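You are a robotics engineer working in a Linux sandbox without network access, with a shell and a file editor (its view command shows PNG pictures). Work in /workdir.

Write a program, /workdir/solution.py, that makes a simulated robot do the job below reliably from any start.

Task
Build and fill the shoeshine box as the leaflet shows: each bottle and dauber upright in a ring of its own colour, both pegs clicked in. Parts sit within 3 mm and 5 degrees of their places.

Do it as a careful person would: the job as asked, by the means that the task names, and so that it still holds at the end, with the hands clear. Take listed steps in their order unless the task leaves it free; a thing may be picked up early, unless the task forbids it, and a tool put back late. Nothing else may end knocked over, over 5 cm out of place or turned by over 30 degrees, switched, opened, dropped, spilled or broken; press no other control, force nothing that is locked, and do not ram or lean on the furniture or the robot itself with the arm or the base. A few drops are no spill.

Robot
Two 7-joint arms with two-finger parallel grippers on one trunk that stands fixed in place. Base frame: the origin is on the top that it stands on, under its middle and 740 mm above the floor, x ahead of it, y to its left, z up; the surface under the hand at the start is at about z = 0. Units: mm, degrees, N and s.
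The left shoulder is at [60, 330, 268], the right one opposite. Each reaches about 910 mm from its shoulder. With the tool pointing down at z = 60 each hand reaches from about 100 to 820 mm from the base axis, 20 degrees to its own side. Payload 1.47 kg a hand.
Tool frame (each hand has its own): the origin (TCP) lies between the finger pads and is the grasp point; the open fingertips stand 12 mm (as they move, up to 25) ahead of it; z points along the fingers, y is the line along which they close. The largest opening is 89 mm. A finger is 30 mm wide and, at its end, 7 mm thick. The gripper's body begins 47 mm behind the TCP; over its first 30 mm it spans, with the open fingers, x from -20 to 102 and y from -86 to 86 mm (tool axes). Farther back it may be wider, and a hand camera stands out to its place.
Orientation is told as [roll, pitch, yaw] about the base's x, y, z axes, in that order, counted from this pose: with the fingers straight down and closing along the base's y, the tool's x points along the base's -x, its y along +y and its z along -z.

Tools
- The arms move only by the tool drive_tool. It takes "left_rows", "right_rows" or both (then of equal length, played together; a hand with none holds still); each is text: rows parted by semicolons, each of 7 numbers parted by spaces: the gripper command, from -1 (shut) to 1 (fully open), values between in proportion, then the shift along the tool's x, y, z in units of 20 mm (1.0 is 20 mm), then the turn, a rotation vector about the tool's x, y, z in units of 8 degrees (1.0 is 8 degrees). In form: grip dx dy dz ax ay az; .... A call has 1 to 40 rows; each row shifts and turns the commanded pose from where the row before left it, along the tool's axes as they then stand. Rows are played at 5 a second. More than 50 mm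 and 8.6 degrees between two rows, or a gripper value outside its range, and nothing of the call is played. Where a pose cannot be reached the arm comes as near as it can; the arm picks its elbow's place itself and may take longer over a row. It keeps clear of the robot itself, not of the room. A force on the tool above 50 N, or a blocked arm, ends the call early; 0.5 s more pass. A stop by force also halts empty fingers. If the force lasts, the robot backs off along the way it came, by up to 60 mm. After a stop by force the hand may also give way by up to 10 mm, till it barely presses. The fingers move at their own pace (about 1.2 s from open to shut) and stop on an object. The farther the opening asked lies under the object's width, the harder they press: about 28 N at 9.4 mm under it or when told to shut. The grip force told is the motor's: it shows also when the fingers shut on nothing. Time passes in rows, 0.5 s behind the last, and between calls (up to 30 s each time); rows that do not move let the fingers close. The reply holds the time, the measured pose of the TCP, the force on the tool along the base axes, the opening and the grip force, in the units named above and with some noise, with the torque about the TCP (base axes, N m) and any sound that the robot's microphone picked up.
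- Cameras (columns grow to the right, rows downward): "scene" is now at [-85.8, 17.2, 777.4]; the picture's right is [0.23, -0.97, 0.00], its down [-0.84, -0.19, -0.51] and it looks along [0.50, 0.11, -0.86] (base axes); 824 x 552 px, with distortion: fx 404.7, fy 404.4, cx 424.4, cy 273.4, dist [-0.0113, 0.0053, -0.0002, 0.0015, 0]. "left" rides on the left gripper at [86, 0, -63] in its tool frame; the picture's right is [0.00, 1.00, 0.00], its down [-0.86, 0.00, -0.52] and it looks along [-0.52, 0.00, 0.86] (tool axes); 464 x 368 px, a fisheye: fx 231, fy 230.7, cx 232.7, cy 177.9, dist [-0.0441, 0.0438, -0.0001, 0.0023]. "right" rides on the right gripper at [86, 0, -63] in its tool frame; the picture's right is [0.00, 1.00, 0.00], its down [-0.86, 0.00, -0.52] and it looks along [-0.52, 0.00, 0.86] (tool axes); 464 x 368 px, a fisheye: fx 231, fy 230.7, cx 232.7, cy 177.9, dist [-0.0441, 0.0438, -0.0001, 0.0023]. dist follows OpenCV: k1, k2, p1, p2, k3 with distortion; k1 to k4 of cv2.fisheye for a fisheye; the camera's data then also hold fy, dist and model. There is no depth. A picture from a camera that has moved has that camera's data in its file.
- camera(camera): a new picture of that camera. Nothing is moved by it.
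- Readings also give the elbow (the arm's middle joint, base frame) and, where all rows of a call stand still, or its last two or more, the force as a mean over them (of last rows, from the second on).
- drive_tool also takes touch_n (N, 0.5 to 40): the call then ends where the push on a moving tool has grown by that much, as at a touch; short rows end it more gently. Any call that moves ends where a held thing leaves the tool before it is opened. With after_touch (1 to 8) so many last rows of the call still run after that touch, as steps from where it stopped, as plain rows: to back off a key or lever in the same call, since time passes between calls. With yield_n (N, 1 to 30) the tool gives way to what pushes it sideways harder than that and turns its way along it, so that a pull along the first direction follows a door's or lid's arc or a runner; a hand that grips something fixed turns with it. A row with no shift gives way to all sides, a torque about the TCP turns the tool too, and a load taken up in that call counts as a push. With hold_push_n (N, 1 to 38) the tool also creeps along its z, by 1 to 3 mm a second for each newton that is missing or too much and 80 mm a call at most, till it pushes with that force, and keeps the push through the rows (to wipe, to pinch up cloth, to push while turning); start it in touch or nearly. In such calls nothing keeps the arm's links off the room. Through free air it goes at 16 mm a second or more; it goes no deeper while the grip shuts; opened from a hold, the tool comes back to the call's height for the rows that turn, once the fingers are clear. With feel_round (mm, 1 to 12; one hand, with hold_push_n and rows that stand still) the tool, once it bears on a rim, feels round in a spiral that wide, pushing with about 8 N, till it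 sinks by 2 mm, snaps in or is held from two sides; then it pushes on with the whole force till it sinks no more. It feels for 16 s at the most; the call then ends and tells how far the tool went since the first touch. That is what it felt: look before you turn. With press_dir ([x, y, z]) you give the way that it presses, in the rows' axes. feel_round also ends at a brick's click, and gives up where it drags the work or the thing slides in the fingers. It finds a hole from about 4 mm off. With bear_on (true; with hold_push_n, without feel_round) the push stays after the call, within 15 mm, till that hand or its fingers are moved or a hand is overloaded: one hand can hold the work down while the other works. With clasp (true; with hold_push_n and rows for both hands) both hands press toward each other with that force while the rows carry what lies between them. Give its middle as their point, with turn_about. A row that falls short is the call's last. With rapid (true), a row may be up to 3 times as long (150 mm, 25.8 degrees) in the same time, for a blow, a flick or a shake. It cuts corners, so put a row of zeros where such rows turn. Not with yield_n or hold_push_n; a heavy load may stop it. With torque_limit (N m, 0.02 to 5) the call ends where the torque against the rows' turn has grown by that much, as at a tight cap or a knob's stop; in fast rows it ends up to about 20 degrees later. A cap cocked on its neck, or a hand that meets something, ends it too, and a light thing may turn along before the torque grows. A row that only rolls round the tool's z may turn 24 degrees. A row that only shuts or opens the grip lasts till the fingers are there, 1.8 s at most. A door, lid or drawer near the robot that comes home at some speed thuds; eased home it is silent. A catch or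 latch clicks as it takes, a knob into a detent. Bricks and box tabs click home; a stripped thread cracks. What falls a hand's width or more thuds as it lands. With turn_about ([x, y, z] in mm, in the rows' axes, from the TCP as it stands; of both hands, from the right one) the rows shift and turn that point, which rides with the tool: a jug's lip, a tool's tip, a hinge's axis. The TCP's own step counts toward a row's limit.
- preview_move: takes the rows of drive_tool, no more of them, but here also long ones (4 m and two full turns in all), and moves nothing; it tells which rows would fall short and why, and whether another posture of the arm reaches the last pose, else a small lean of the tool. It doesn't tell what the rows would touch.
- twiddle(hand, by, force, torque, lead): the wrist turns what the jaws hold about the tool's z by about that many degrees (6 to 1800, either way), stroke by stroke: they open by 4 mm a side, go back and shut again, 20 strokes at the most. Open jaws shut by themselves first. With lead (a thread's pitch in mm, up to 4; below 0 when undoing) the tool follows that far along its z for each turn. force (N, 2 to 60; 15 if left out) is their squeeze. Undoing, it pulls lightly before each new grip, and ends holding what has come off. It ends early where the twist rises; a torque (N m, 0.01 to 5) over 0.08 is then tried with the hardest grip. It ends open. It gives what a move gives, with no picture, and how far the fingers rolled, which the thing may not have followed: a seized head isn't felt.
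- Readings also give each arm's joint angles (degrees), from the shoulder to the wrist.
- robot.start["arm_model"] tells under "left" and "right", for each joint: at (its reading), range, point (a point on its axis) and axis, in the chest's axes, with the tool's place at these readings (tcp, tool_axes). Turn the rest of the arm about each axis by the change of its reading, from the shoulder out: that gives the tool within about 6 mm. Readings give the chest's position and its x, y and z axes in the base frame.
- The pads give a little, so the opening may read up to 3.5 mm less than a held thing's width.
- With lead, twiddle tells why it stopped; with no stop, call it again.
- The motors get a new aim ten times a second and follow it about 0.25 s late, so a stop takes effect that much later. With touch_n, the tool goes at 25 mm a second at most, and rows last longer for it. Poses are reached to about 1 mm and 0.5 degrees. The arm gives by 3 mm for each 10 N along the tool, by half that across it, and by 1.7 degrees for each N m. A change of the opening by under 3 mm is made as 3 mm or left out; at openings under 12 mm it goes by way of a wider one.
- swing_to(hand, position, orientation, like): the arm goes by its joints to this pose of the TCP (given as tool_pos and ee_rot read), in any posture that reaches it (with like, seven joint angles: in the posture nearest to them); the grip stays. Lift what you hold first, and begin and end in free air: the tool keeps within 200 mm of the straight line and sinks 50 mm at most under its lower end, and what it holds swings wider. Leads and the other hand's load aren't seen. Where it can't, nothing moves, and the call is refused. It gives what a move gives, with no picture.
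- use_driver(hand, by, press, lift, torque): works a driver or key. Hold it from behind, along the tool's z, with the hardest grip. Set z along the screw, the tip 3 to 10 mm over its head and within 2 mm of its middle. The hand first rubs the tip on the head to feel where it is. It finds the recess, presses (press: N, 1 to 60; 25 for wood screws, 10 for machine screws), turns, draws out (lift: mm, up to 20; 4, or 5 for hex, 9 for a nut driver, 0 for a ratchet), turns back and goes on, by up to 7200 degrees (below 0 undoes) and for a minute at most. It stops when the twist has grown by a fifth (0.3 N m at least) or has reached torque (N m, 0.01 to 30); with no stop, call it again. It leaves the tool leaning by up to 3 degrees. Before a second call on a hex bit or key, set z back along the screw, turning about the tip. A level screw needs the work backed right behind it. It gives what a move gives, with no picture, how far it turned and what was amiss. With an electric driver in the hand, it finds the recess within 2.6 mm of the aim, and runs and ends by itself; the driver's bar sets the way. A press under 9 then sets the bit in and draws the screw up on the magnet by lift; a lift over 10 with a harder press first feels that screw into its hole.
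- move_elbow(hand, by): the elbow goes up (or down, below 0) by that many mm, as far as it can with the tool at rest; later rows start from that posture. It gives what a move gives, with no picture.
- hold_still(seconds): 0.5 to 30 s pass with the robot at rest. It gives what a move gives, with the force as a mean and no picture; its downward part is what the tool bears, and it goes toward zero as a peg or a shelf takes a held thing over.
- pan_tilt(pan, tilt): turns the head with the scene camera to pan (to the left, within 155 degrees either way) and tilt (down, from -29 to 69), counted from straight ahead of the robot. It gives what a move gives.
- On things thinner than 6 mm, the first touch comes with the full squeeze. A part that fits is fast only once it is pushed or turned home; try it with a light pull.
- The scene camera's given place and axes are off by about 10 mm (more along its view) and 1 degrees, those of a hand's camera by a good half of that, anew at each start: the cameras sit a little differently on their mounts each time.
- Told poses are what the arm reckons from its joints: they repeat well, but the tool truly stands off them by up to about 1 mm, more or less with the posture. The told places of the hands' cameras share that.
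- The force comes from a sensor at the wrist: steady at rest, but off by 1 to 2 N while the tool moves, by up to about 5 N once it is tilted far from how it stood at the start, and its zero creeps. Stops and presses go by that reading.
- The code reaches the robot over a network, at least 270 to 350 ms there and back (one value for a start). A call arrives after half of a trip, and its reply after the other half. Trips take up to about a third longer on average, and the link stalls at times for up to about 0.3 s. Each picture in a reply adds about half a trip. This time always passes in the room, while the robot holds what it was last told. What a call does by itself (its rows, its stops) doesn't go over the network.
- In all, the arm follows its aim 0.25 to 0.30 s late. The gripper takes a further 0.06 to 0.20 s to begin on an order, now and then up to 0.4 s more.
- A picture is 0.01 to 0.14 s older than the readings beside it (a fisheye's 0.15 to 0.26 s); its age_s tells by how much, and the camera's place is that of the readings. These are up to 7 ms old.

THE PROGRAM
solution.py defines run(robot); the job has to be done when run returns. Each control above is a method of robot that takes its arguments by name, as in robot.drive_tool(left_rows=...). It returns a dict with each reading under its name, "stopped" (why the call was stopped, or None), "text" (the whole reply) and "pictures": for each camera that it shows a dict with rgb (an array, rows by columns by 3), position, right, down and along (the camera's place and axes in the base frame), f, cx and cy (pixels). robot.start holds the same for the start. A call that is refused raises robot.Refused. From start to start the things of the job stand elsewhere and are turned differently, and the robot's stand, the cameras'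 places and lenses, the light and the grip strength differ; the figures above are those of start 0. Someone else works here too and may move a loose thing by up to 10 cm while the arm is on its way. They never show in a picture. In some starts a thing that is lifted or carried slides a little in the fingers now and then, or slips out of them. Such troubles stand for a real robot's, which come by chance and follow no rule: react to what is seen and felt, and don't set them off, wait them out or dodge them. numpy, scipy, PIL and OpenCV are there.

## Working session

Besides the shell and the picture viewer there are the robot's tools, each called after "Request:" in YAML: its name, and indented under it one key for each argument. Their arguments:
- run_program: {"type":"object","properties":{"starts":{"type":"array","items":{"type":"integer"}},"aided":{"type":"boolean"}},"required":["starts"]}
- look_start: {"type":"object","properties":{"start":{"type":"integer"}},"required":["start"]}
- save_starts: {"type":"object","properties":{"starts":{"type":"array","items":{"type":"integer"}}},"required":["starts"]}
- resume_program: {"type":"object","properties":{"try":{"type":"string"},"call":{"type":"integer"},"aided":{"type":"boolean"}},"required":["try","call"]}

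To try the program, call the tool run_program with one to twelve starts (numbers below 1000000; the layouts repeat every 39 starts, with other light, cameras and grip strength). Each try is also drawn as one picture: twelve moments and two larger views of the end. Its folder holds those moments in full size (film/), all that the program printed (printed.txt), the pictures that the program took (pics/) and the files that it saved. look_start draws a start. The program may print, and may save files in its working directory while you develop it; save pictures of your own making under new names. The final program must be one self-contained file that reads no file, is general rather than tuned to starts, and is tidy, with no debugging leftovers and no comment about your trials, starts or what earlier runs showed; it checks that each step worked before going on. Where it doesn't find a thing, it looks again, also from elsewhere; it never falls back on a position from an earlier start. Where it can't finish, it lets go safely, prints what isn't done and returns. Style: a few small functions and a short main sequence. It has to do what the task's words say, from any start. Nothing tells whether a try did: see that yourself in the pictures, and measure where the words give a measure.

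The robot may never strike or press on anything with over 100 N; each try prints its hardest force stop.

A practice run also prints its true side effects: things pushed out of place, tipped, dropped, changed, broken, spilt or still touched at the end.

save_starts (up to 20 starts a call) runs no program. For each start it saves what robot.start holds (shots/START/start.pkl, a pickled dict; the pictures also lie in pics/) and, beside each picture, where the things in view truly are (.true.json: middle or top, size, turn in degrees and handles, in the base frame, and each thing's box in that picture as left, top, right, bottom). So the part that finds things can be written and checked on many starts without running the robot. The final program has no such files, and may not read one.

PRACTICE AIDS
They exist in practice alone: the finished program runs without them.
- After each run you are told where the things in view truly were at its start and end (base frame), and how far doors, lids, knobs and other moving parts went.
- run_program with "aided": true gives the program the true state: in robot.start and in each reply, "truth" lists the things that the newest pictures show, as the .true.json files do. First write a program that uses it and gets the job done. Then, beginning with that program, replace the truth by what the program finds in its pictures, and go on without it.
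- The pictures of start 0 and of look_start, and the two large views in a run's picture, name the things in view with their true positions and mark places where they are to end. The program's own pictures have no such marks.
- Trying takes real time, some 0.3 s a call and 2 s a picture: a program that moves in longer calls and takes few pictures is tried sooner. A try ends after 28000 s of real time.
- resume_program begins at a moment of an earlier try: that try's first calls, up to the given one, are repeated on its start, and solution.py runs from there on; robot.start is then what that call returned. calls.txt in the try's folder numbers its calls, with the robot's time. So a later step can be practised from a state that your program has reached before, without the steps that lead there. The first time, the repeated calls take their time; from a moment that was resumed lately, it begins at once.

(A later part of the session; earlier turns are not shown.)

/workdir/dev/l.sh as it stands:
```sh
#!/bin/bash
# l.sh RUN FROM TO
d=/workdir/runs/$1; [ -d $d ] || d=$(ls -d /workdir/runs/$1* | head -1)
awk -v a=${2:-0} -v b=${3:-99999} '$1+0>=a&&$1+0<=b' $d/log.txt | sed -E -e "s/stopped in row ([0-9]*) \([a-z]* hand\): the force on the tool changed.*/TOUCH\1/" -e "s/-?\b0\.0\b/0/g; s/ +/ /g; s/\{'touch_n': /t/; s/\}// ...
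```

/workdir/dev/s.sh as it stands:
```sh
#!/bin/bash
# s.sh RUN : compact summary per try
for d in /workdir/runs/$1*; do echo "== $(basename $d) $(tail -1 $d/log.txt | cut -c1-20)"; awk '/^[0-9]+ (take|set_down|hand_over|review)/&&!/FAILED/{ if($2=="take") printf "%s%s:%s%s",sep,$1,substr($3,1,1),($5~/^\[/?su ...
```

```bash
cd /workdir && cat src/f_job.py
```

```text
# ---------------------------------------------------------------- the job

VIEWS = [(330, 560, 380, 40, -15), (470, 300, 400, 0, -20), (400, 0, 380, -10, -10), (200, 30, 380, -90, -10),
         (330, 130, 380, 90, -10), (150, 620, 360, 85, -10)]
PARK = (290, 710, 360, 60, 0)
SWEEPS = {'board': 9.5, 'plate': 5, 'bar': 4.5}
WIGGLES = [(4, (2.5, 0, 0)), (5, (0, 1.2, 0)), (8, (1, .7, 0))]
NUDGES = [(0, 0, 0), *circle(0, 0, 0, 1.3, 6), *circle(0, 0, 0, 2.6, 8)]
DEPTH_SLACK = {'peg': 13, 'board': 14}
PRESSES = {'peg': (32, 40, 40), 'board': (10, 20, 30)}
GIVE = .25  # how far arm and pads yield sideways for each newton
REVIEWS = 8
ON_TABLE, IN_HAND, EDGE_ON = (3, 3, .7, 0, 0, 2), (.7, 1, 4, 1, 2, 1), (.3, 1, .3, .5, .3, 1)


def way_in(kind, side):
    """Steps (x, y, z, yaw, pitch, roll) from a seat: a place to look from, then the way to the seat's rim.

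    Long things pass between the frame's ends at a slant, and land with one edge low.
    """
    steps = {'board': [(0, -32, 145, 18 * side), (0, -32, 65, 18 * side), (0, -7, 63, 0, 0, -7)],
             'plate': [(0, 0, 145, 0, 12 * side), (0, 0, 58, 0, 12 * side), (0, -2.5, 31, 0, 0, -2)],
             'bar': [(0, 60 * side, 30), (0, 0, 30), (0, -2, 18, 0, 0, -3)],
             'rest': [(0, 65 * side, 24), (0, 0, 22)], 'peg': [(0, 0, 36), (0, 0, 32)]}
    return [pose(*step) for step in steps.get(kind, [(0, 0, 42), (0, 0, 38)])]


class Failed(Exception):
    pass


def check(trouble):
    if trouble:
        raise Failed(trouble)


class Job:
    def __init__(self, robot):
        self.arms = [Arm(robot, 'left', 1), Arm(robot, 'right', -1)]
        self.built, self.about = [Thing('frame', None)], [Thing('leaflet', None), Thing('block', None)]
        self.loose = ([Thing(kind, None) for kind in ('plate', 'rest', 'bar', 'board', 'board')]
                      + [Thing(kind, None, colour) for kind, colour in product(RING_Y, COLOURS)]
                      + [Thing('peg', None), Thing('peg', None)])
        self.last = None

    def known(self, but=None):
        return [t for t in self.built + self.about + self.loose if t is not but and t.pose is not None]

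    def part(self, kind):
        return next(t for t in self.built + self.loose + self.about if t.kind == kind)

    def shift_box(self, motion):
        for part in self.built:
            part.pose = motion @ part.pose

    def seats(self, thing):
        """The part that takes this thing, and the free places for it in that part's axes."""
        base = self.part('plate' if thing.kind in RING_Y else 'bar' if thing.kind in ('peg', 'rest') else 'frame')
        if base not in self.built:
            return base, []
        if thing.kind in RING_Y:
            return base, [pose(RING_X[COLOURS.index(thing.colour)], RING_Y[thing.kind], -25.5)]
        toe = 180 * (thing.kind == 'rest' and base.pose[:3, 0] @ self.part('plate').pose[:3, 0] < 0)
        places = {'board': [pose(0, 68, 12), pose(0, -68, 12, 180)], 'plate': [pose(0, 0, 37.5, yaw) for yaw in (0, 180)],
                  'bar': [pose(0, 0, 126.5)], 'peg': [pose(x, 0, -4) for x in (-134, 134)], 'rest': [pose(0, 0, 23.5, toe)]}
        return base, [T for T in places[thing.kind]
                      if all(norm((t.pose - base.pose @ T)[:3, 3]) > 20 for t in self.built if t.kind == thing.kind)]

    def goals(self, thing):
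        base, places = self.seats(thing)
        return [base.pose @ T @ pose(z=8 * (thing.kind == 'peg')) for T in places]

    def standing_spots(self, thing):
        """Free places to stand the thing on, first those from which an arm can bring it to its seat."""
        def stranded(T):
            return not plan(self.arms, Thing(thing.kind, T), top_grips(thing.kind), self.goals(thing), others).arm

        others = self.known(thing)
        return sorted(free_spots(thing, others, pose(), [0] if thing.kind in ROUND else range(0, 360, 45)), key=stranded)[:5]

    def lying_spots(self, thing):
        return free_spots(thing, self.known(thing), FALLEN[thing.kind], range(90, 271, 45))[:6] if thing.kind in FALLEN else []

    # ------------------------------------------------------------ looking

    def park(self, but=None):
        for arm in self.arms:
            if arm is not but and norm(between(arm.tool, arm.own(*PARK))) > 20:
                check(arm.travel(arm.own(*PARK)))

    def look_around(self):
        self.park()
        pictures = []
        for arm in self.arms:
            arm.fingers(89)
            for view in VIEWS:
                check(arm.swing(arm.own(*view)))
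                pictures.append(arm.look().balance())
            check(arm.swing(arm.own(*PARK)))
        return pictures

    def look_closer(self, thing):
        def clear(T):
            hidden = any(t.hides(middle[None], (T @ CAMERA)[:3, 3])[0] for t in self.known(thing))
            return not hidden and T[2, 3] > 115 and arm.ease(T, 89, self.known()) > 5

        middle, views = thing.middle(), []
        arm = self.arms[int(middle[1] < 0)]
        for twist in 120, 60, 0, -60, -120:
            views += [*filter(clear, (downward(*middle, arm.bearing(thing.pose) + twist, lean) @ pose(30, 0, -back)
                                      for back, lean in product((130, 200), (0, -20, 20))))][:1]
        self.park(but=arm)
        return [arm.look().balance() for T in views[::1 + len(views) // 5] if not (arm.travel(T) or arm.move(T, pace=25))]

    def survey(self):
        """Find everything as it stands at the start, and how the hands' cameras sit on their mounts."""
        pictures = self.look_around()
        marks = [self.part(kind) for kind in ('frame', 'plate', 'rest')]
        for thing in marks:
            spot(thing, pictures, self.known())
        for arm in self.arms:
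            own = [p for p in pictures if p.mount is arm.mount]
            fit(dict.fromkeys(marks, (10, 10, 0, 0, 0, 5)), own, (), (14, 6, 4, 3, 2), (5, 5, 6, 1, 1, 1))
            for picture in own:
                picture.frame(89).balance()
        leaflet = self.part('leaflet')
        spot(leaflet, pictures, self.known(), (400, 900, -800, 800))
        fit({leaflet: (10, 10, 10, 2, 2, 5)}, pictures, self.known(), (14, 6, 3))
        for thing in self.loose[2:5] + [self.part('block')] + self.loose[5:]:
            find(thing, pictures, self.known(thing))
        self.about += [Thing('rack', t.pose) for t in self.loose if t.kind == 'board']

    def review(self):
        """Look at everything again, and search for what is no longer where it was."""
        pictures, frame = self.look_around(), Thing('frame', self.part('frame').pose)
        if fit({frame: ON_TABLE}, pictures, self.known(self.part('frame')), (8, 4, 3, 2))[0] < .45:
            find(frame, pictures, [t for t in self.known() if t not in self.built])
            frame.pose = frame.pose @ pose(yaw=180 * (frame.pose[:3, 0] @ self.part('frame').pose[:3, 0] < 0))
        self.shift_box(frame.pose @ inv(self.part('frame').pose))
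        areas = {t: TABLE if t.pose is None else around([t.middle(), frame.middle()], 330) for t in self.loose}
        for thing in self.loose:
            before = thing.pose
            find(thing, pictures, self.known(thing))
            if thing is self.last or before is None or before[2, 2] < .9 or norm((thing.pose - before)[:3, 3]) > 6:
                thing.pose = None
        for thing in [t for t in self.loose if t.pose is None]:
            self.locate(thing, pictures, areas[thing])

    def locate(self, thing, pictures, area):
        """Search the area for a thing, and go on to the next likely place till it is seen from close by."""
        decoys, enough = [], .45 if thing.kind in ROUND else .6
        for _ in range(3):
            search(thing, pictures, self.known(thing) + decoys, self.goals(thing), area)
            near = around([thing.middle()], thing.shape.radius + 80)
            if search(thing, self.look_closer(thing) or pictures, self.known(thing), [thing.pose], near) > enough:
                return
            decoys.append(Thing(thing.kind, thing.pose))
        thing.pose = None

    def measure(self, arm, thing, picture):
        """Find how the thing lies in the hand, also where it has slid down or swung between the fingers."""
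        check(not arm.holds() and 'it has slipped out')
        slack, enough = (EDGE_ON, .4) if thing.kind == 'board' else (IN_HAND, .55 if thing.kind in ROUND else .7)
        thing.hinge = inv(arm.held) @ pose(z=15, pitch=np.degrees(np.arctan2(-arm.tool[2, 0], -arm.tool[2, 2])))
        expected = arm.tool @ arm.held
        best = .4, expected
        for slide, tilt in product((0, 8), (0, 8, -8, 16, -16, 24, -24)):
            thing.pose = expected @ thing.hinge @ pose(z=slide, pitch=tilt) @ inv(thing.hinge)
            share = fit({thing: slack}, [picture], self.known(), (10, 6, 4, 3, 2))[0]
            best = max(best, (share - .15 * bool(slide or tilt), thing.pose), key=lambda b: b[0])
            if best[0] > enough:
                break
        thing.pose, arm.held = best[1], inv(arm.tool) @ best[1]

    def watch(self, arm, thing, base, pictures):
        """Measure the held thing and, also in the earlier pictures, the part that takes it."""
        picture, seen = arm.look(), Thing(base.kind, base.pose)
        self.measure(arm, thing, picture)
        picture.open = picture.beside([thing])
        pictures.append(picture)
        others = [t for t in self.known(thing) if t is not base]
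        share = fit({seen: ON_TABLE}, pictures, others, (13, 6, 3, 2) if arm.tool[2, 3] > CRUISE - 10 else (6, 3, 2))[0]
        check(len(pictures) == 2 and share < .35 and 'the box is not seen')
        self.shift_box(seen.pose @ inv(base.pose))

    # ------------------------------------------------------------ taking and setting down

    def take(self, arm, thing, grip):
        T, self.last = thing.pose @ grip.tool, thing
        arm.opening, arm.pinch = grip.width + WIDE, grip.width
        check(arm.travel(T) or arm.move(pose(z=max(40, 125 - T[2, 3])) @ T))
        seen = fit({thing.level(): ON_TABLE}, [arm.look()], self.known(), (16, 6, 3, 2))[0] > .45
        if not seen or arm.lower(thing.pose @ grip.tool, 5, 5) > 4:
            arm.barred.append(T)
            raise Failed('the hand does not get down to it' if seen else 'it is not where it was')
        arm.fingers(0)
        if not -5 < arm.width - grip.width < 3:
            arm.fingers(grip.width + WIDE)
            raise Failed('the fingers missed it')
        arm.held = inv(arm.tool) @ thing.pose

    def set_down(self, arm, thing):
        """Stand the held thing on a free place of the table, or else lay it there."""
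        for spots in self.standing_spots, self.lying_spots:
            ease, goal, turn = easiest(arm, thing.kind, spots(thing), arm.grip(), NARROW, self.known(thing))
            if ease > 0:
                break
        check(ease <= 0 and 'there is no room to set it down')
        check(arm.travel(goal @ turn @ inv(arm.held)))
        self.measure(arm, thing, arm.look())
        T = goal @ turn @ inv(arm.held)
        check(arm.move(pose(z=30) @ T, pace=30))
        check(arm.lower(pose(z=-1) @ T, 3, 2) > 10 and 'something is in the way')
        arm.fingers(arm.pinch + WIDE)
        thing.pose = goal @ turn
        check(arm.rise())

    def hand_over(self, giver, board):
        """Turn a board that lay flat on its edge, in the air, for the other hand to take. Gives that arm."""
        def outward(reach, z, bearing, twist, tilt):
            radial = pose(*giver.shoulder[:2], z, giver.side * bearing)
            return radial @ pose(reach, pitch=tilt) @ downward(0, 0, 0, twist)

        def room(way):
            T = outward(520, 180, *way, -90)
            return clearance(moved(T, hand_balls(66)), self.known(board), 20) - (T @ giver.held)[0, 3] / 50

        way = max(product((-25, -35, -45, -55), (90, -90)), key=room)
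        ready, T = outward(300, CRUISE + 15, *way, 0), outward(520, 180, *way, -90)
        check(giver.travel(ready) or giver.move(above(T), T))
        self.measure(giver, board, giver.look())
        if board.pose[2, 2] < 0:
            board.pose = board.pose @ pose(z=board.shape.height, roll=180)
        taker, things = self.arms[giver.side > 0], self.known() + [Thing('hand', giver.tool)]
        try:
            best = plan([taker], board, top_grips('board'), self.goals(board) + self.standing_spots(board), things)
            check(not best.arm and 'the other hand does not reach it')
            self.take(*best[1:])
            giver.fingers(giver.pinch + WIDE)
        finally:
            giver.move(T @ pose(z=-60), ready)
        self.park(but=taker)
        return taker

    # ------------------------------------------------------------ putting in

    def approach(self, arm, thing):
        """Carry the held thing to above its easiest seat. Gives that seat, the thing's turn there and the way in."""
        def route(way):
            return [goal @ step @ turn @ inv(arm.held) for step in (*way, pose())]

        base, _ = self.seats(thing)
        ease, goal, turn = easiest(arm, thing.kind, self.goals(thing), arm.grip(), NARROW, self.known(thing))
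        check(ease < -10 and OUT_OF_REACH)
        way = max([way_in(thing.kind, side) for side in (1, -1)],
                  key=lambda way: sum(arm.ease(T, 20, self.about) for T in route(way)))
        trouble = arm.travel(*route(way))
        if trouble == OUT_OF_REACH:
            return self.approach(arm, thing)
        check(trouble)
        return base, inv(base.pose) @ goal @ pose(z=-8 * (thing.kind == 'peg')), turn, way

    def sweep(self, arm, thing, seat, unloaded):
        """Land with the low edge in the opening and wipe it to the far side, which brings the light box into line."""
        arm.wipe(*[arm.tool] * 8, pose(*seat[:3, 1] * SWEEPS[thing.kind]) @ arm.tool)
        felt = inv(seat) @ pose(*GIVE * (arm.force - unloaded)[:2]) @ arm.tool @ arm.held
        self.shift_box(seat @ pose(felt[0, 3], felt[1, 3] - .7, yaw=wrapped(2 * yaw_of(felt)) / 2) @ inv(seat))
        return felt[2, 3]

    def sink(self, arm, thing, home):
        """Lower the held thing till the tool is at home, feeling for the opening. Gives whether it got there."""
        def aside(shift):
            return pose(*self.part('frame').pose[:3, :3] @ shift)

        aim = pose(z=-2) @ home
        arm.lower(aim, 4)
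        for attempt in WIGGLES if thing.kind in SWEEPS else [3, 4] if thing.kind == 'peg' else NUDGES:
            if arm.tool[2, 3] - home[2, 3] < DEPTH_SLACK.get(thing.kind, 3):
                break
            if thing.kind in SWEEPS:
                force, shift = attempt
                arm.wipe(aside(shift) @ arm.tool, inv(aside(shift)) @ arm.tool, *[arm.tool] * 5, force=force)
            elif thing.kind == 'peg':
                arm.wipe(arm.tool, force=9, feel_round=attempt)
                arm.lower(pose(z=aim[2, 3] - arm.tool[2, 3]) @ arm.tool, 6)
            else:
                lifted = pose(z=arm.tool[2, 3] - aim[2, 3] + 3) @ aim
                arm.move(pose(z=3) @ arm.tool, aside(attempt) @ lifted, aside(attempt) @ aim, pace=3.5, touch_n=5)
        return arm.tool[2, 3] - home[2, 3] < DEPTH_SLACK.get(thing.kind, 3)

    def insert(self, arm, thing, base, seat, turn, way):
        """One attempt, from high above, to bring the held thing into its seat. Gives whether it is seen there."""
        def over(step):
            return base.pose @ seat @ step @ turn @ inv(arm.held)

        pictures = []
        for steps, options in (way[:1], {}), (way[1:], dict(pace=5, touch_n=5)):
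            self.watch(arm, thing, base, pictures)
            unloaded = arm.force
            arm.move(*map(over, steps), **options)
            if norm((arm.tool - over(steps[-1]))[:3, 3]) > 6:
                return False
        if thing.kind in SWEEPS:
            depth = self.sweep(arm, thing, base.pose @ seat, unloaded)
            arm.move(over(pose(z=depth)), pace=2)
        if self.sink(arm, thing, over(pose())):
            self.watch(arm, thing, base, [])
            return apart(thing.shape, base.pose @ seat @ turn, thing.pose) < DEPTH_SLACK.get(thing.kind, 3) + 4

    def put(self, arm, thing):
        for _ in range(4):
            base, seat, turn, way = self.approach(arm, thing)
            if self.insert(arm, thing, base, seat, turn, way):
                return self.release(arm, thing, base.pose @ seat @ turn)
            check(arm.move(pose(z=25) @ arm.tool, pace=8) or not arm.holds() and 'it has slipped out')
        raise Failed('it does not go in')

    def release(self, arm, thing, T):
        arm.fingers(arm.pinch + NARROW)
        if thing.kind in PRESSES:
            self.press(arm, thing, T)
        self.done(thing, T)
        check(arm.rise())

    def press(self, arm, thing, home):
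        """Press a thing with the shut fingertips till it clicks or is felt to be at home."""
        tip = placed(arm.tool, [np.clip(-150 * arm.tool[2, 0], -13, 13), 0, tip_ahead(0)])
        top = placed(thing.pose, [placed(inv(thing.pose), tip)[0] * (thing.kind == 'board'), 0, thing.shape.height])
        on_top = pose(*top - tip) @ arm.tool
        pressed = pose(z=home[2, 3] - thing.pose[2, 3]) @ on_top
        check(arm.move(pose(z=top[2] - tip[2] + 10) @ arm.tool) or arm.fingers(0) or arm.move(pose(z=5) @ on_top))
        for force in PRESSES[thing.kind]:
            if arm.lower(pose(z=-30) @ pressed, force, 2.5) < 33 or arm.reply.get('heard') == 'snap':
                return
        raise Failed('it does not go home')

    def done(self, thing, T):
        thing.pose = T
        self.loose.remove(thing)
        self.built.append(thing)

    # ------------------------------------------------------------ the steps

    def advance(self, things):
        """Bring one of these things to its seat, or else to where it is easier to take."""
        for thing in things:
            for T in [goal @ turn for goal in self.goals(thing) for turn in turns(thing.kind)]:
                if thing.kind != 'peg' and apart(thing.shape, T, thing.pose) < 5:
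                    return self.done(thing, T)
        for kinds, goals in ([top_grips], self.goals), ([top_grips, side_grips], self.standing_spots), ([side_grips], self.lying_spots):
            best = max((plan(self.arms, t, [g for grips in kinds for g in grips(t.kind)], goals(t), self.known()) for t in things),
                       key=lambda p: p.worth)
            if best.arm:
                break
        _, arm, thing, grip = best
        check(not arm and 'no grip reaches it')
        self.park(but=arm)
        self.take(arm, thing, grip)
        if thing.kind == 'board' and goals == self.lying_spots:
            self.put(self.hand_over(arm, thing), thing)
        elif goals == self.goals:
            self.put(arm, thing)
        else:
            self.set_down(arm, thing)

    def free_hands(self):
        for arm in self.arms:
            check(arm.rise())
            if arm.holds():
                self.set_down(arm, self.last)

    def build(self, kind):
        """Put in all things of a kind, looking again after each trouble. Gives whether they are all in."""
        upset, reviews = False, 0
        for _ in range(40):
            todo = [t for t in self.loose if t.kind == kind]
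            if not todo or reviews + upset > REVIEWS:
                return not todo
            try:
                self.free_hands()
                if upset:
                    reviews += 1
                    self.review()
                upset, found = False, [t for t in todo if t.pose is not None]
                check(not found and 'it is not found')
                self.advance(found)
            except Failed as failure:
                upset = upset or str(failure) != OUT_OF_REACH
                print(f'{kind}: {failure}')

    def finish(self):
        """Let go, take the hands away and tell what is left."""
        try:
            self.free_hands()
            self.park()
        except Failed as failure:
            print(f'the hands are not parked: {failure}')
        print('not done: ' + ', '.join(map(str, self.loose)) if self.loose else 'the box is built and filled')


def run(robot):
    job = Job(robot)
    job.survey()
    for kind in 'board', 'plate', 'bottle', 'dauber', 'bar', 'peg', 'rest':
        if not job.build(kind):
            break
    job.finish()
```

```bash
cd /workdir; cat dev/lib.py; cat solution.py; ls runs | tail -15; nproc; free -g
```

```text
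import pickle,glob,time,sys,os
for _f in sorted(glob.glob('/workdir/src/*.py')): exec(compile(open(_f).read(),_f,'exec'))
np.set_printoptions(precision=2,suppress=True,linewidth=170)
def save(name,rgb): cv2.imwrite('/workdir/v/'+name+'.png',np.ascontiguousarray(rgb[...,::-1]))
def grid(ims,n):
    h=max(i.shape[0] for i in ims); w=max(i.shape[1] for i in ims)
    ims=[np.pad(i if i.ndim==3 else np.dstack([i]*3),((0,h-i.shape[0]+2),(0,w-i.shape[1]+2),(0,0))) for i in ims]
    while len(ims)%n: ims.append(np.zeros_like(ims[0]))
    return np.vstack([np.hstack(ims[k:k+n]) for k in range(0,len(ims),n)])
KIND={'shoeshine frame':'frame','side board':'board','cream bottle':'bottle','cream dauber':'dauber','hole plate':'plate','top bar':'bar','footrest':'rest','lock peg':'peg'}
def from_truth(ts):
    return [Thing(KIND[t['name']],pose(*t['centre'][:2],t['foot_top_z'][0],t['yaw'])) for t in ts if t['name'] in KIND]
def layout(i):
    sys.path.insert(0,'/workdir'); import truth; return from_truth(truth.things(i%39))
def overlay(p,things,others=(),s=2,mask=True):
    im=cv2.resize((255*(p.rgb/255.)**.8).astype(np.uint8),None,fx=s,fy=s,interpolation=cv2.INTER_CUBIC)
    if mask:
        c,_=cv2.findContours(cv2.resize(p.open,None,fx=s,fy=s,interpolation=0),cv2.RETR_LIST,cv2.CHAIN_APPROX_NONE); cv2.drawContours(im,c,-1,(255,255,0),1)
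    for t in things:
        X,g,gap,st=p.match(t,{*things,*others},2)
        for u,a,b in zip(p.project(X),gap,st):
            cv2.circle(im,tuple(((u+.5)*s-.5).round().astype(int)),1,(0,255,0) if b>.2 and abs(a)<1 else (255,0,255),-1)
    return im[::-1,::-1]
def layout(i):
    import json; ts=[]
    for c in('scene','left','right'):
        for t in json.load(open(f'/workdir/shots/{i%39}/pics/000_{c}.true.json'))['things']:
            if not any(o['centre']==t['centre'] for o in ts): ts.append(t)
    T=from_truth(ts)
    for k in('bottle','dauber'):
        for t,c in zip([t for t in T if t.kind==k],('black','brown','red','blue')): t.colour=c
    return T
SURVEYS=sorted(glob.glob('/workdir/runs/01[01]_start*/survey.pkl'))
def num(f): return int(f.split('start')[1].split('/')[0])
exec(open('/workdir/dev/run.py').read())
029_start16
029_start19
030_start16
031_start16
032_start16
033_start39
033_start41
033_start50
033_start54
033_start59
033_start60
033_start61
033_start66
033_start71
033_start73
2
               total        used        free      shared  buff/cache   available
Mem:               3           0           3           0           0           3
Swap:              0           0           0
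```

```bash
cd /workdir && dev/s.sh 033; ls runs/033_start60 | grep -v -E 'fit|state' ; ls runs/033_start60/film
```

```text
== 033_start39 END 387 real 1133 {'
36:rboa 64:rboa 96:lpla 118:lred-b 138:lbro-b 158:lblu-b 178:lbla-b 198:lbro-d 219:lred-d 238:lblu-d 259:lbla-d 284:rbar 307:rpeg 335:rpeg 362:rres
== 033_start41 END 405 real 1145 {'
36:rboa 65:rboa 99:lpla 123:lbro-b 145:lred-b 166:lbla-b 187:lblu-b 208:lbla-d 228:lbro-d 247:lblu-d
   258 swing_to REFUSED it found no way there; nothing moved
   259 swing_to REFUSED it found no way there; nothing moved
   260 swing_to REFUSED it found no way there; nothing moved
 273:lred-d 300:rbar 324:rpeg 351:rpeg 379:rres
== 033_start50 END 455 real 1230 {'
36:rboa 63:rboa 96:lpla 118:lbro-b 137:lbla-b 156:lred-b 177:lblu-b 199:lred-d 221:lbro-d 240:lblu-d
      250 l {'hand': 'left', 'position': [266.42484683723785, 84.75912923948738, 305.4412478744018], 'orientation': [4.699050932161314e-05, -15.100000573830487, 166.14152756
   250 put FAILED stopped (left hand): the held thing left the tool; the commanded pose is now the measured one
 250:REVIEW
   282 search12 blue dauber q0.77 [240.7 560.7 12.2]  err[-1.3 -1.3 0.2] tilt91/90 16s
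   303 search3 blue dauber q0.53 [240.9 561.1 13.3]  err[-1.1 -0.9 1.3] tilt90/90 4s
 303:lblu-d 325:lbla-d 350:rbar 372:rpeg 398:rpeg 426:rres
== 033_start54 END 469 real 1333 {'
37:rboa 63:rboa 94:lpla 118:lbro-b 141:lbla-b
      150 l {} [287.7 141.4 280.6] F [0.1 0.0 -0.5] M [0.0, 0.03, 0.0] w 0.0  stopped in row 5 (left hand): the held thing left the tool; the commanded pose is now the measu
   150 put FAILED stopped in row 5 (left hand): the held thing left the tool; the commanded pose is now the measured one
 151:REVIEW
   183 search12 black bottle q0.71 [291.1 145.9 43.1]  err[0.1 0.9 -0.9] tilt1/0 12s
   201 search3 black bottle q0.45 [290.6 145.9 45.4]  err[-0.4 0.9 1.4] tilt1/0 4s
 201:lbla-b
      210 l {} [288.4 143.7 290.3] F [-0.2 0.3 0.1] M [-0.06, -0.04, 0.0] w 0.0 {'heard': 'thud'} stopped in row 5 (left hand): the held thing left the tool; the commanded p
   210 put FAILED stopped in row 5 (left hand): the held thing left the tool; the commanded pose is now the measured one
 210:REVIEW
   242 search12 black bottle q0.68 [291.3 148.0 43.5]  err[0.3 1.0 -0.5] tilt1/0 15s
   260 search3 black bottle q0.43 [290.7 148.3 45.1]  err[-0.3 1.3 1.1] tilt1/0 5s
   260 search12 black bottle q0.62 [-0.2 -301.7 58.8]  err[-354.2 -115.7 1.8] tilt55/0 14s
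   284 swing_to REFUSED it found no way there; nothing moved
   284 search2 black bottle q0.64 [17.7 -322.3 56.2]  err[-336.3 -136.3 -0.8] tilt118/0 4s
 284:rblu-b 309:lred-b
      318 l {} [402.2 222.4 259.5] F [-0.1 -0.3 -0.9] M [0.02, -0.05, 0.01] w 0.0  stopped in row 5 (left hand): the held thing left the tool; the commanded pose is now the 
   318 put FAILED stopped in row 5 (left hand): the held thing left the tool; the commanded pose is now the measured one
 319:REVIEW
   351 search12 black bottle q0.54 [-112.8 -401.2 77.2]  err[-469.8 -99.2 20.2] tilt146/0 9s
   374 search3 black bottle q0.33 [-187.1 -320.1 86.7]  err[-544.1 -18.1 29.7] tilt90/0 3s
   374 search12 black bottle q0.73 [-100.0 -414.6 102.3]  err[-457.0 -112.6 45.3] tilt13/0 9s
   398 search3 black bottle q0.28 [-180.3 -338.5 20.2]  err[-537.3 -36.5 -36.8] tilt92/0 4s
   398 search12 black bottle q0.42 [-342.6 -87.7 53.3]  err[-633.6 -234.7 9.3] tilt172/0 11s
   402 swing_to REFUSED it found no way there; nothing moved
   404 swing_to REFUSED it found no way there; nothing moved
   406 swing_to REFUSED it found no way there; nothing moved
   406 search12 black bottle q0.48 [-322.1 -86.3 63.6]  err[-613.1 -233.3 19.6] tilt137/0 7s
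   406 search12 red bottle q0.74 [407.2 225.4 43.6]  err[0.2 1.4 -0.4] tilt1/0 13s
   428 search3 red bottle q0.46 [406.4 224.9 45.3]  err[-0.6 0.9 1.3] tilt0/0 4s
 428:lred-b 454:rbla-b
   457 swing_to REFUSED it found no way there; nothing moved
   457 take FAILED out of reach
 457:rbla-b
   463 take FAILED it is not where it was
== 033_start59 END 719 real 1798 {'
37:rboa 66:rboa 94:rpla 120:lbro-b 141:lbla-b 167:rblu-b 194:lred-b 219:rbla-d 241:rbro-d 266:lred-d
      278 l {'hand': 'left', 'position': [330.4785493413416, 8.202612459482339, 305.4500089554319], 'orientation': [-0.10004514023610733, 14.999934435305219, 125.90899313755
   278 put FAILED stopped (left hand): the held thing left the tool; the commanded pose is now the measured one
 278:REVIEW
   310 search12 red dauber q0.80 [389.7 15.5 11.8]  err[-0.3 0.5 -0.2] tilt90/90 17s
   329 search3 red dauber q0.64 [390.2 15.2 12.4]  err[0.2 0.2 0.4] tilt90/90 5s
 334:rblu-d 358:lred-d
      371 l {} [380.3 -109.4 298.3] F [-0.1 -0.6 0.2] M [0.07, -0.01, 0.01] w 0.0 {'heard': 'thud'} stopped in row 4 (left hand): the held thing left the tool; the commanded
   371 put FAILED stopped in row 4 (left hand): the held thing left the tool; the commanded pose is now the measured one
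 371:REVIEW
   404 search12 red dauber q0.77 [282.6 -48.1 11.8]  err[-0.4 0.9 -0.2] tilt91/90 12s
   423 search3 red dauber q0.73 [282.2 -48.1 13.4]  err[-0.8 0.9 1.4] tilt90/90 4s
 423:rred-d!!!!
   532 put FAILED it does not go in
 533:SET_DOWN 542:REVIEW
   575 search12 red dauber q0.85 [261.2 -0.7 43.3]  err[-0.8 0.3 0.3] tilt1/0 11s
   597 search3 red dauber q0.85 [260.5 -0.7 43.9]  err[-1.5 0.3 0.9] tilt0/0 3s
 597:rred-d 620:rbar 642:rpeg 668:rpeg 695:rres
== 033_start60 END 560 real 1450 {'
36:rboa 64:rboa 72:SET_DOWN 87:lboa 115:lpla 138:lred-b 160:lbro-b
      169 l {} [288.2 213.9 291.2] F [0.1 -0.1 0.0] M [0.01, 0.02, 0.01] w 0.0 {'heard': 'thud'} stopped in row 5 (left hand): the held thing left the tool; the commanded po
   169 put FAILED stopped in row 5 (left hand): the held thing left the tool; the commanded pose is now the measured one
 169:REVIEW
   202 search12 brown bottle q0.83 [311.5 250.6 17.8]  err[0.5 -0.4 -0.2] tilt90/90 15s
   221 search3 brown bottle q0.81 [311.9 250.7 18.4]  err[0.9 -0.3 0.4] tilt91/90 7s
 227:rblu-b 253:lbla-b 274:lbro-b 297:rred-d 324:lbro-d 347:lbla-d 369:lblu-d 395:rbar
   404 take FAILED the fingers missed it
 405:REVIEW
   437 search12 bar q0.77 [293.0 -338.8 19.0]  err[-1.0 0.2 0.0] -0.3 11s
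   456 search3 bar q0.76 [292.9 -339.1 19.6]  err[-1.1 -0.1 0.6] -0.3 4s
 456:rbar 481:rpeg 509:rpeg 536:rres
== 033_start61 END 421 real 1147 {'
38:rboa 65:rboa 91:rpla 117:lbla-b 138:lbro-b 165:rblu-b 191:lred-b 218:rred-d 244:lbla-d 270:rblu-d 296:lbro-d 324:rbar 347:rpeg 373:rpeg 398:rres
== 033_start66 END 263 real 918 {'s
36:rboa
      45 r {} [241.2 -342.1 221.1] F [-0.5 0.0 -0.5] M [0.03, -0.05, -0.03] w 0.0  stopped in row 5 (right hand): the held thing left the tool; the commanded pose is now the
   45 put FAILED stopped in row 5 (right hand): the held thing left the tool; the commanded pose is now the measured one
 46:REVIEW
   79 search12 board q0.88 [205.4 -332.7 14.9]  err[0.4 1.3 0.9] tilt64/116 20s
   99 search3 board q0.89 [205.0 -332.3 14.9]  err[-0.0 1.7 0.9] tilt63/116 6s
   99 search12 board q0.85 [290.2 -338.7 29.4]  err[0.2 1.3 -1.6] 0.1 22s
   119 search3 board q0.86 [289.9 -339.1 31.7]  err[-0.1 0.9 0.7] -0.0 6s
 119:rboa 150:REVIEW
   183 search12 board q0.74 [231.4 6.3 37.1]  err[0.4 21.3 -0.9] 0.1 15s
   183 search12 board q0.40 [230.3 -37.0 35.8]  err[-0.7 -22.0 -2.2] 0.1 13s
   183 search12 board q0.78 [206.6 -333.0 14.8]  err[1.6 1.0 0.8] tilt65/116 16s
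   203 search3 board q0.85 [204.9 -332.4 15.0]  err[-0.1 1.6 1.0] tilt63/116 7s
 204:REVIEW
   237 search12 board q0.84 [205.5 -333.0 15.3]  err[0.5 1.0 1.3] tilt64/116 18s
   257 search3 board q0.87 [205.0 -332.5 15.0]  err[-0.0 1.5 1.0] tilt63/116 6s
== 033_start71 END 575 real 1444 {'
37:rboa 64:rboa 95:lpla
   104 take FAILED the fingers missed it
 105:REVIEW
   137 search12 plate q0.90 [436.9 174.1 16.6]  err[-0.1 0.1 0.6] 0.6 23s
   155 search3 plate q0.71 [436.2 173.4 17.2]  err[-0.8 -0.6 1.2] 0.4 6s
   155 search12 peg q0.81 [509.2 -686.4 24.7]  err[0.2 -0.4 -1.3] tilt6/5 6s
   180 search3 peg q0.82 [509.1 -686.1 27.1]  err[0.1 -0.1 1.1] tilt6/5 3s
 186:lpla 209:lbla-b 236:rblu-b 258:rbro-b 282:lred-b 305:lbla-d 331:rblu-d 352:rred-d
   356 take FAILED out of reach
 356:rred-d
   360 take FAILED out of reach
 360:rred-d 386:lbro-d 413:rbar 436:rpeg 461:rpeg
   466 take FAILED it is not where it was
 467:REVIEW
   500 search12 peg q0.83 [509.5 -685.9 24.5]  err[0.5 0.1 -1.5] tilt5/5 8s
   520 search3 peg q0.81 [509.0 -686.2 27.5]  err[-0.0 -0.2 1.5] tilt6/5 3s
 520:rpeg 551:rres
== 033_start73 END 527 real 1409 {'
36:rboa 65:rboa 98:lpla 122:lblu-b 143:lred-b 169:rbro-b 197:lbla-b
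      207 l {} [69.6 176.5 259.4] F [0.5 0.3 0.3] M [-0.05, 0.04, 0.03] w 0.0  stopped in row 5 (left hand): the held thing left the tool; the commanded pose is now the meas
   207 put FAILED stopped in row 5 (left hand): the held thing left the tool; the commanded pose is now the measured one
 208:REVIEW
   241 search12 black bottle q0.78 [61.9 185.3 42.9]  err[-1.1 0.3 -1.1] tilt1/0 15s
   264 search3 black bottle q0.50 [62.2 185.1 45.7]  err[-0.8 0.1 1.7] tilt2/0 5s
 264:lbla-b
   291 put FAILED out of reach
 291:SET_DOWN 304:rbla-b 331:lred-d 353:lbro-d 374:lblu-d 401:rbla-d 423:rbar 446:rpeg 473:rpeg 500:rres
calls.txt
film
film.png
log.txt
pics
printed.txt
search202_brownbottle.pkl
search221_brownbottle.pkl
search437_bar.pkl
search456_bar.pkl
solution.py
00_0s.png
01_34s.png
02_86s.png
03_113s.png
04_167s.png
05_238s.png
06_332s.png
07_479s.png
08_664s.png
09_778s.png
10_910s.png
11_1036s.png
```

View /workdir/runs/033_start60/film.png

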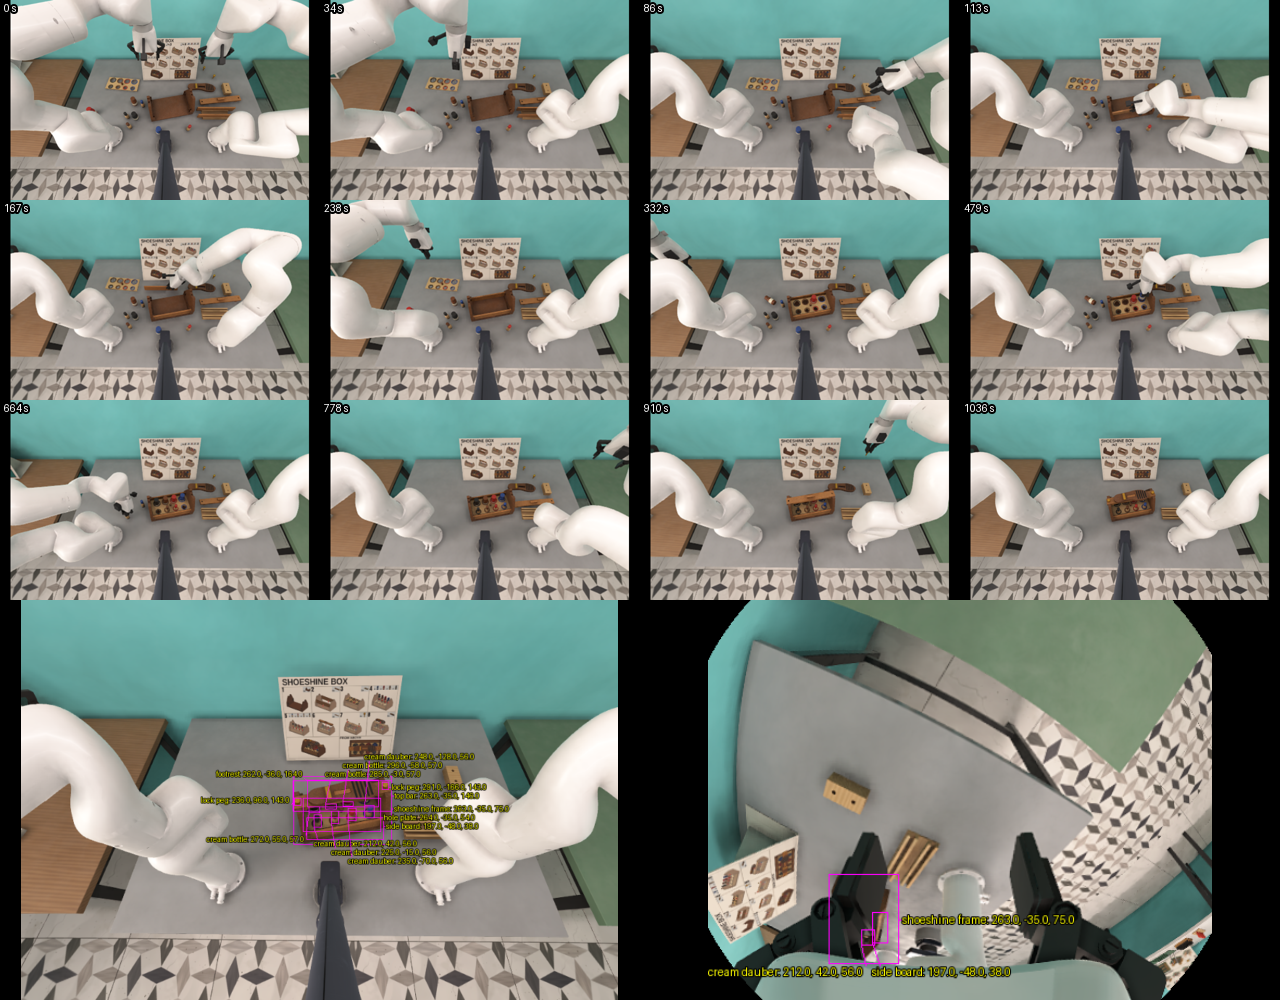

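```bash
cd /workdir && W=170 dev/l.sh 033_start71 520 552; cat runs/033_start71/printed.txt | tail; ls runs/033_start71/pics | tail -5
```

```text
520 search3 peg q0.81 [509.0 -686.2 27.5] err[0 -0.2 1.5] tilt6/5 3s
520 take right peg [511.6 -688.6 64.4] twist-5 lean-9 w18
 527 fit1 peg [0 -0.1 0 0 0 0] q0.72 err[0 -0.2 1.6] tilt6/5
 528 r t5 [512.2 -690.2 63.8] F [0.2 0.6 -0.2] M [-0.1, 0.05, -0.02] w 33.7 
 528 lower 0.1
 529 fingers 0 -> 18.0 
529 put right peg
 535 fit1 peg [-0.2 0.2 -0.5 -0.3 1.8 0] q0.81 err[0.4 -0.3 1.3] tilt2/3
 535 fit1 bar [0.1 0.6 0 0 0 0] q0.82 err[-0.1 0.6 0.7] -0.1
 537 fit1 peg [-0.1 0 0.1 0 0.5 0] q0.77 err[1.0 0.1 1.7] tilt1/2
 537 fit2 bar [0.6 -0.2 -0.3 0 0 0] q0.77 err[-0.3 0 0.4] -0.1
 538 r t5 [350.2 -75.7 212.2] F [-0.5 0.8 -0.5] M [-0.13, -0.03, -0.04] w 18.0 
 539 r t4 [351.0 -75.9 197.7] F [-0.1 1.1 -0.1] M [-0.1, -0.01, -0.03] w 18.0 TOUCH8
 539 lower 19.1
 540 {'stopped': 'stopped in row 1 (right hand): it sank and bears again, or is held from two sides; the commanded pose is now the measured one', 't': 984.6, 'the right t
 540 r {'hold_push_n': 9, 'feel_round': 3 [351.7 -75.1 189.8] F [-1.1 0.7 0.9] M [-0.1, -0.03, -0.04] w 18.0 stopped in row 1 (right hand): it sank and bears again, or is
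 541 r t6 [351.9 -74.8 189.7] F [-0.4 0.8 0.2] M [-0.08, 0, -0.02] w 18.0 TOUCH3
 541 lower 11.1
 542 fit1 peg [0 -0.1 0.4 0 -0.8 0] q0.65 err[1.3 0.6 0.4] tilt0/3
 542 fit1 bar [-0.5 0 0 0 0 0] q0.84 err[-0.3 0.5 0.4] -0.1
542 insert True [-1.4 -0.2 9.4 -0.3 -0.3 0.1]
 543 fingers 25.8 -> 25.6 
 545 fingers 0 -> 0 
 547 r t32 [359.5 -67.6 200.8] F [0 0.5 2.1] M [-0.16, 0.03, -0.03] w 0 TOUCH12
 547 lower 39.9
 548 r t40 [362.8 -64.5 198.1] F [0.1 0.5 0] M [-0.09, 0.04, -0.02] w 0 TOUCH14
 548 lower 37.2
 549 r t40 [361.7 -64.8 177.9] F [2.9 4.8 21.8] M [-0.24, 0.11, -0.03] w 0 
 549 lower 17.0
551 take right rest [591.2 -576.4 24.0] twist5 lean-0 w57
plate: the fingers missed it
dauber: out of reach
dauber: out of reach
peg: it is not where it was
the box is built and filled
616_right.png
618_right.json
618_right.png
622_right.json
622_right.png
```

```bash
cd /workdir && python3 -c "
import cv2,glob,numpy as np
ims=[]
for r in ['033_start60','033_start39','033_start61']:
    f=sorted(glob.glob(f'runs/{r}/film/*.png'))
    row=[]
    for g in (f[8],f[-1]):
        im=cv2.imread(g); 
        row.append(cv2.resize(im[90:400,280:600],None,fx=2,fy=2,interpolation=cv2.INTER_CUBIC))
    ims.append(np.vstack(row))
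print(im.shape)
cv2.imwrite('v/a.png',cv2.resize(np.hstack(ims),None,fx=.85,fy=.85,interpolation=cv2.INTER_AREA))
"; ls v | head -50
```

```text
(400, 640, 3)
a.png
b.png
g8.png
```

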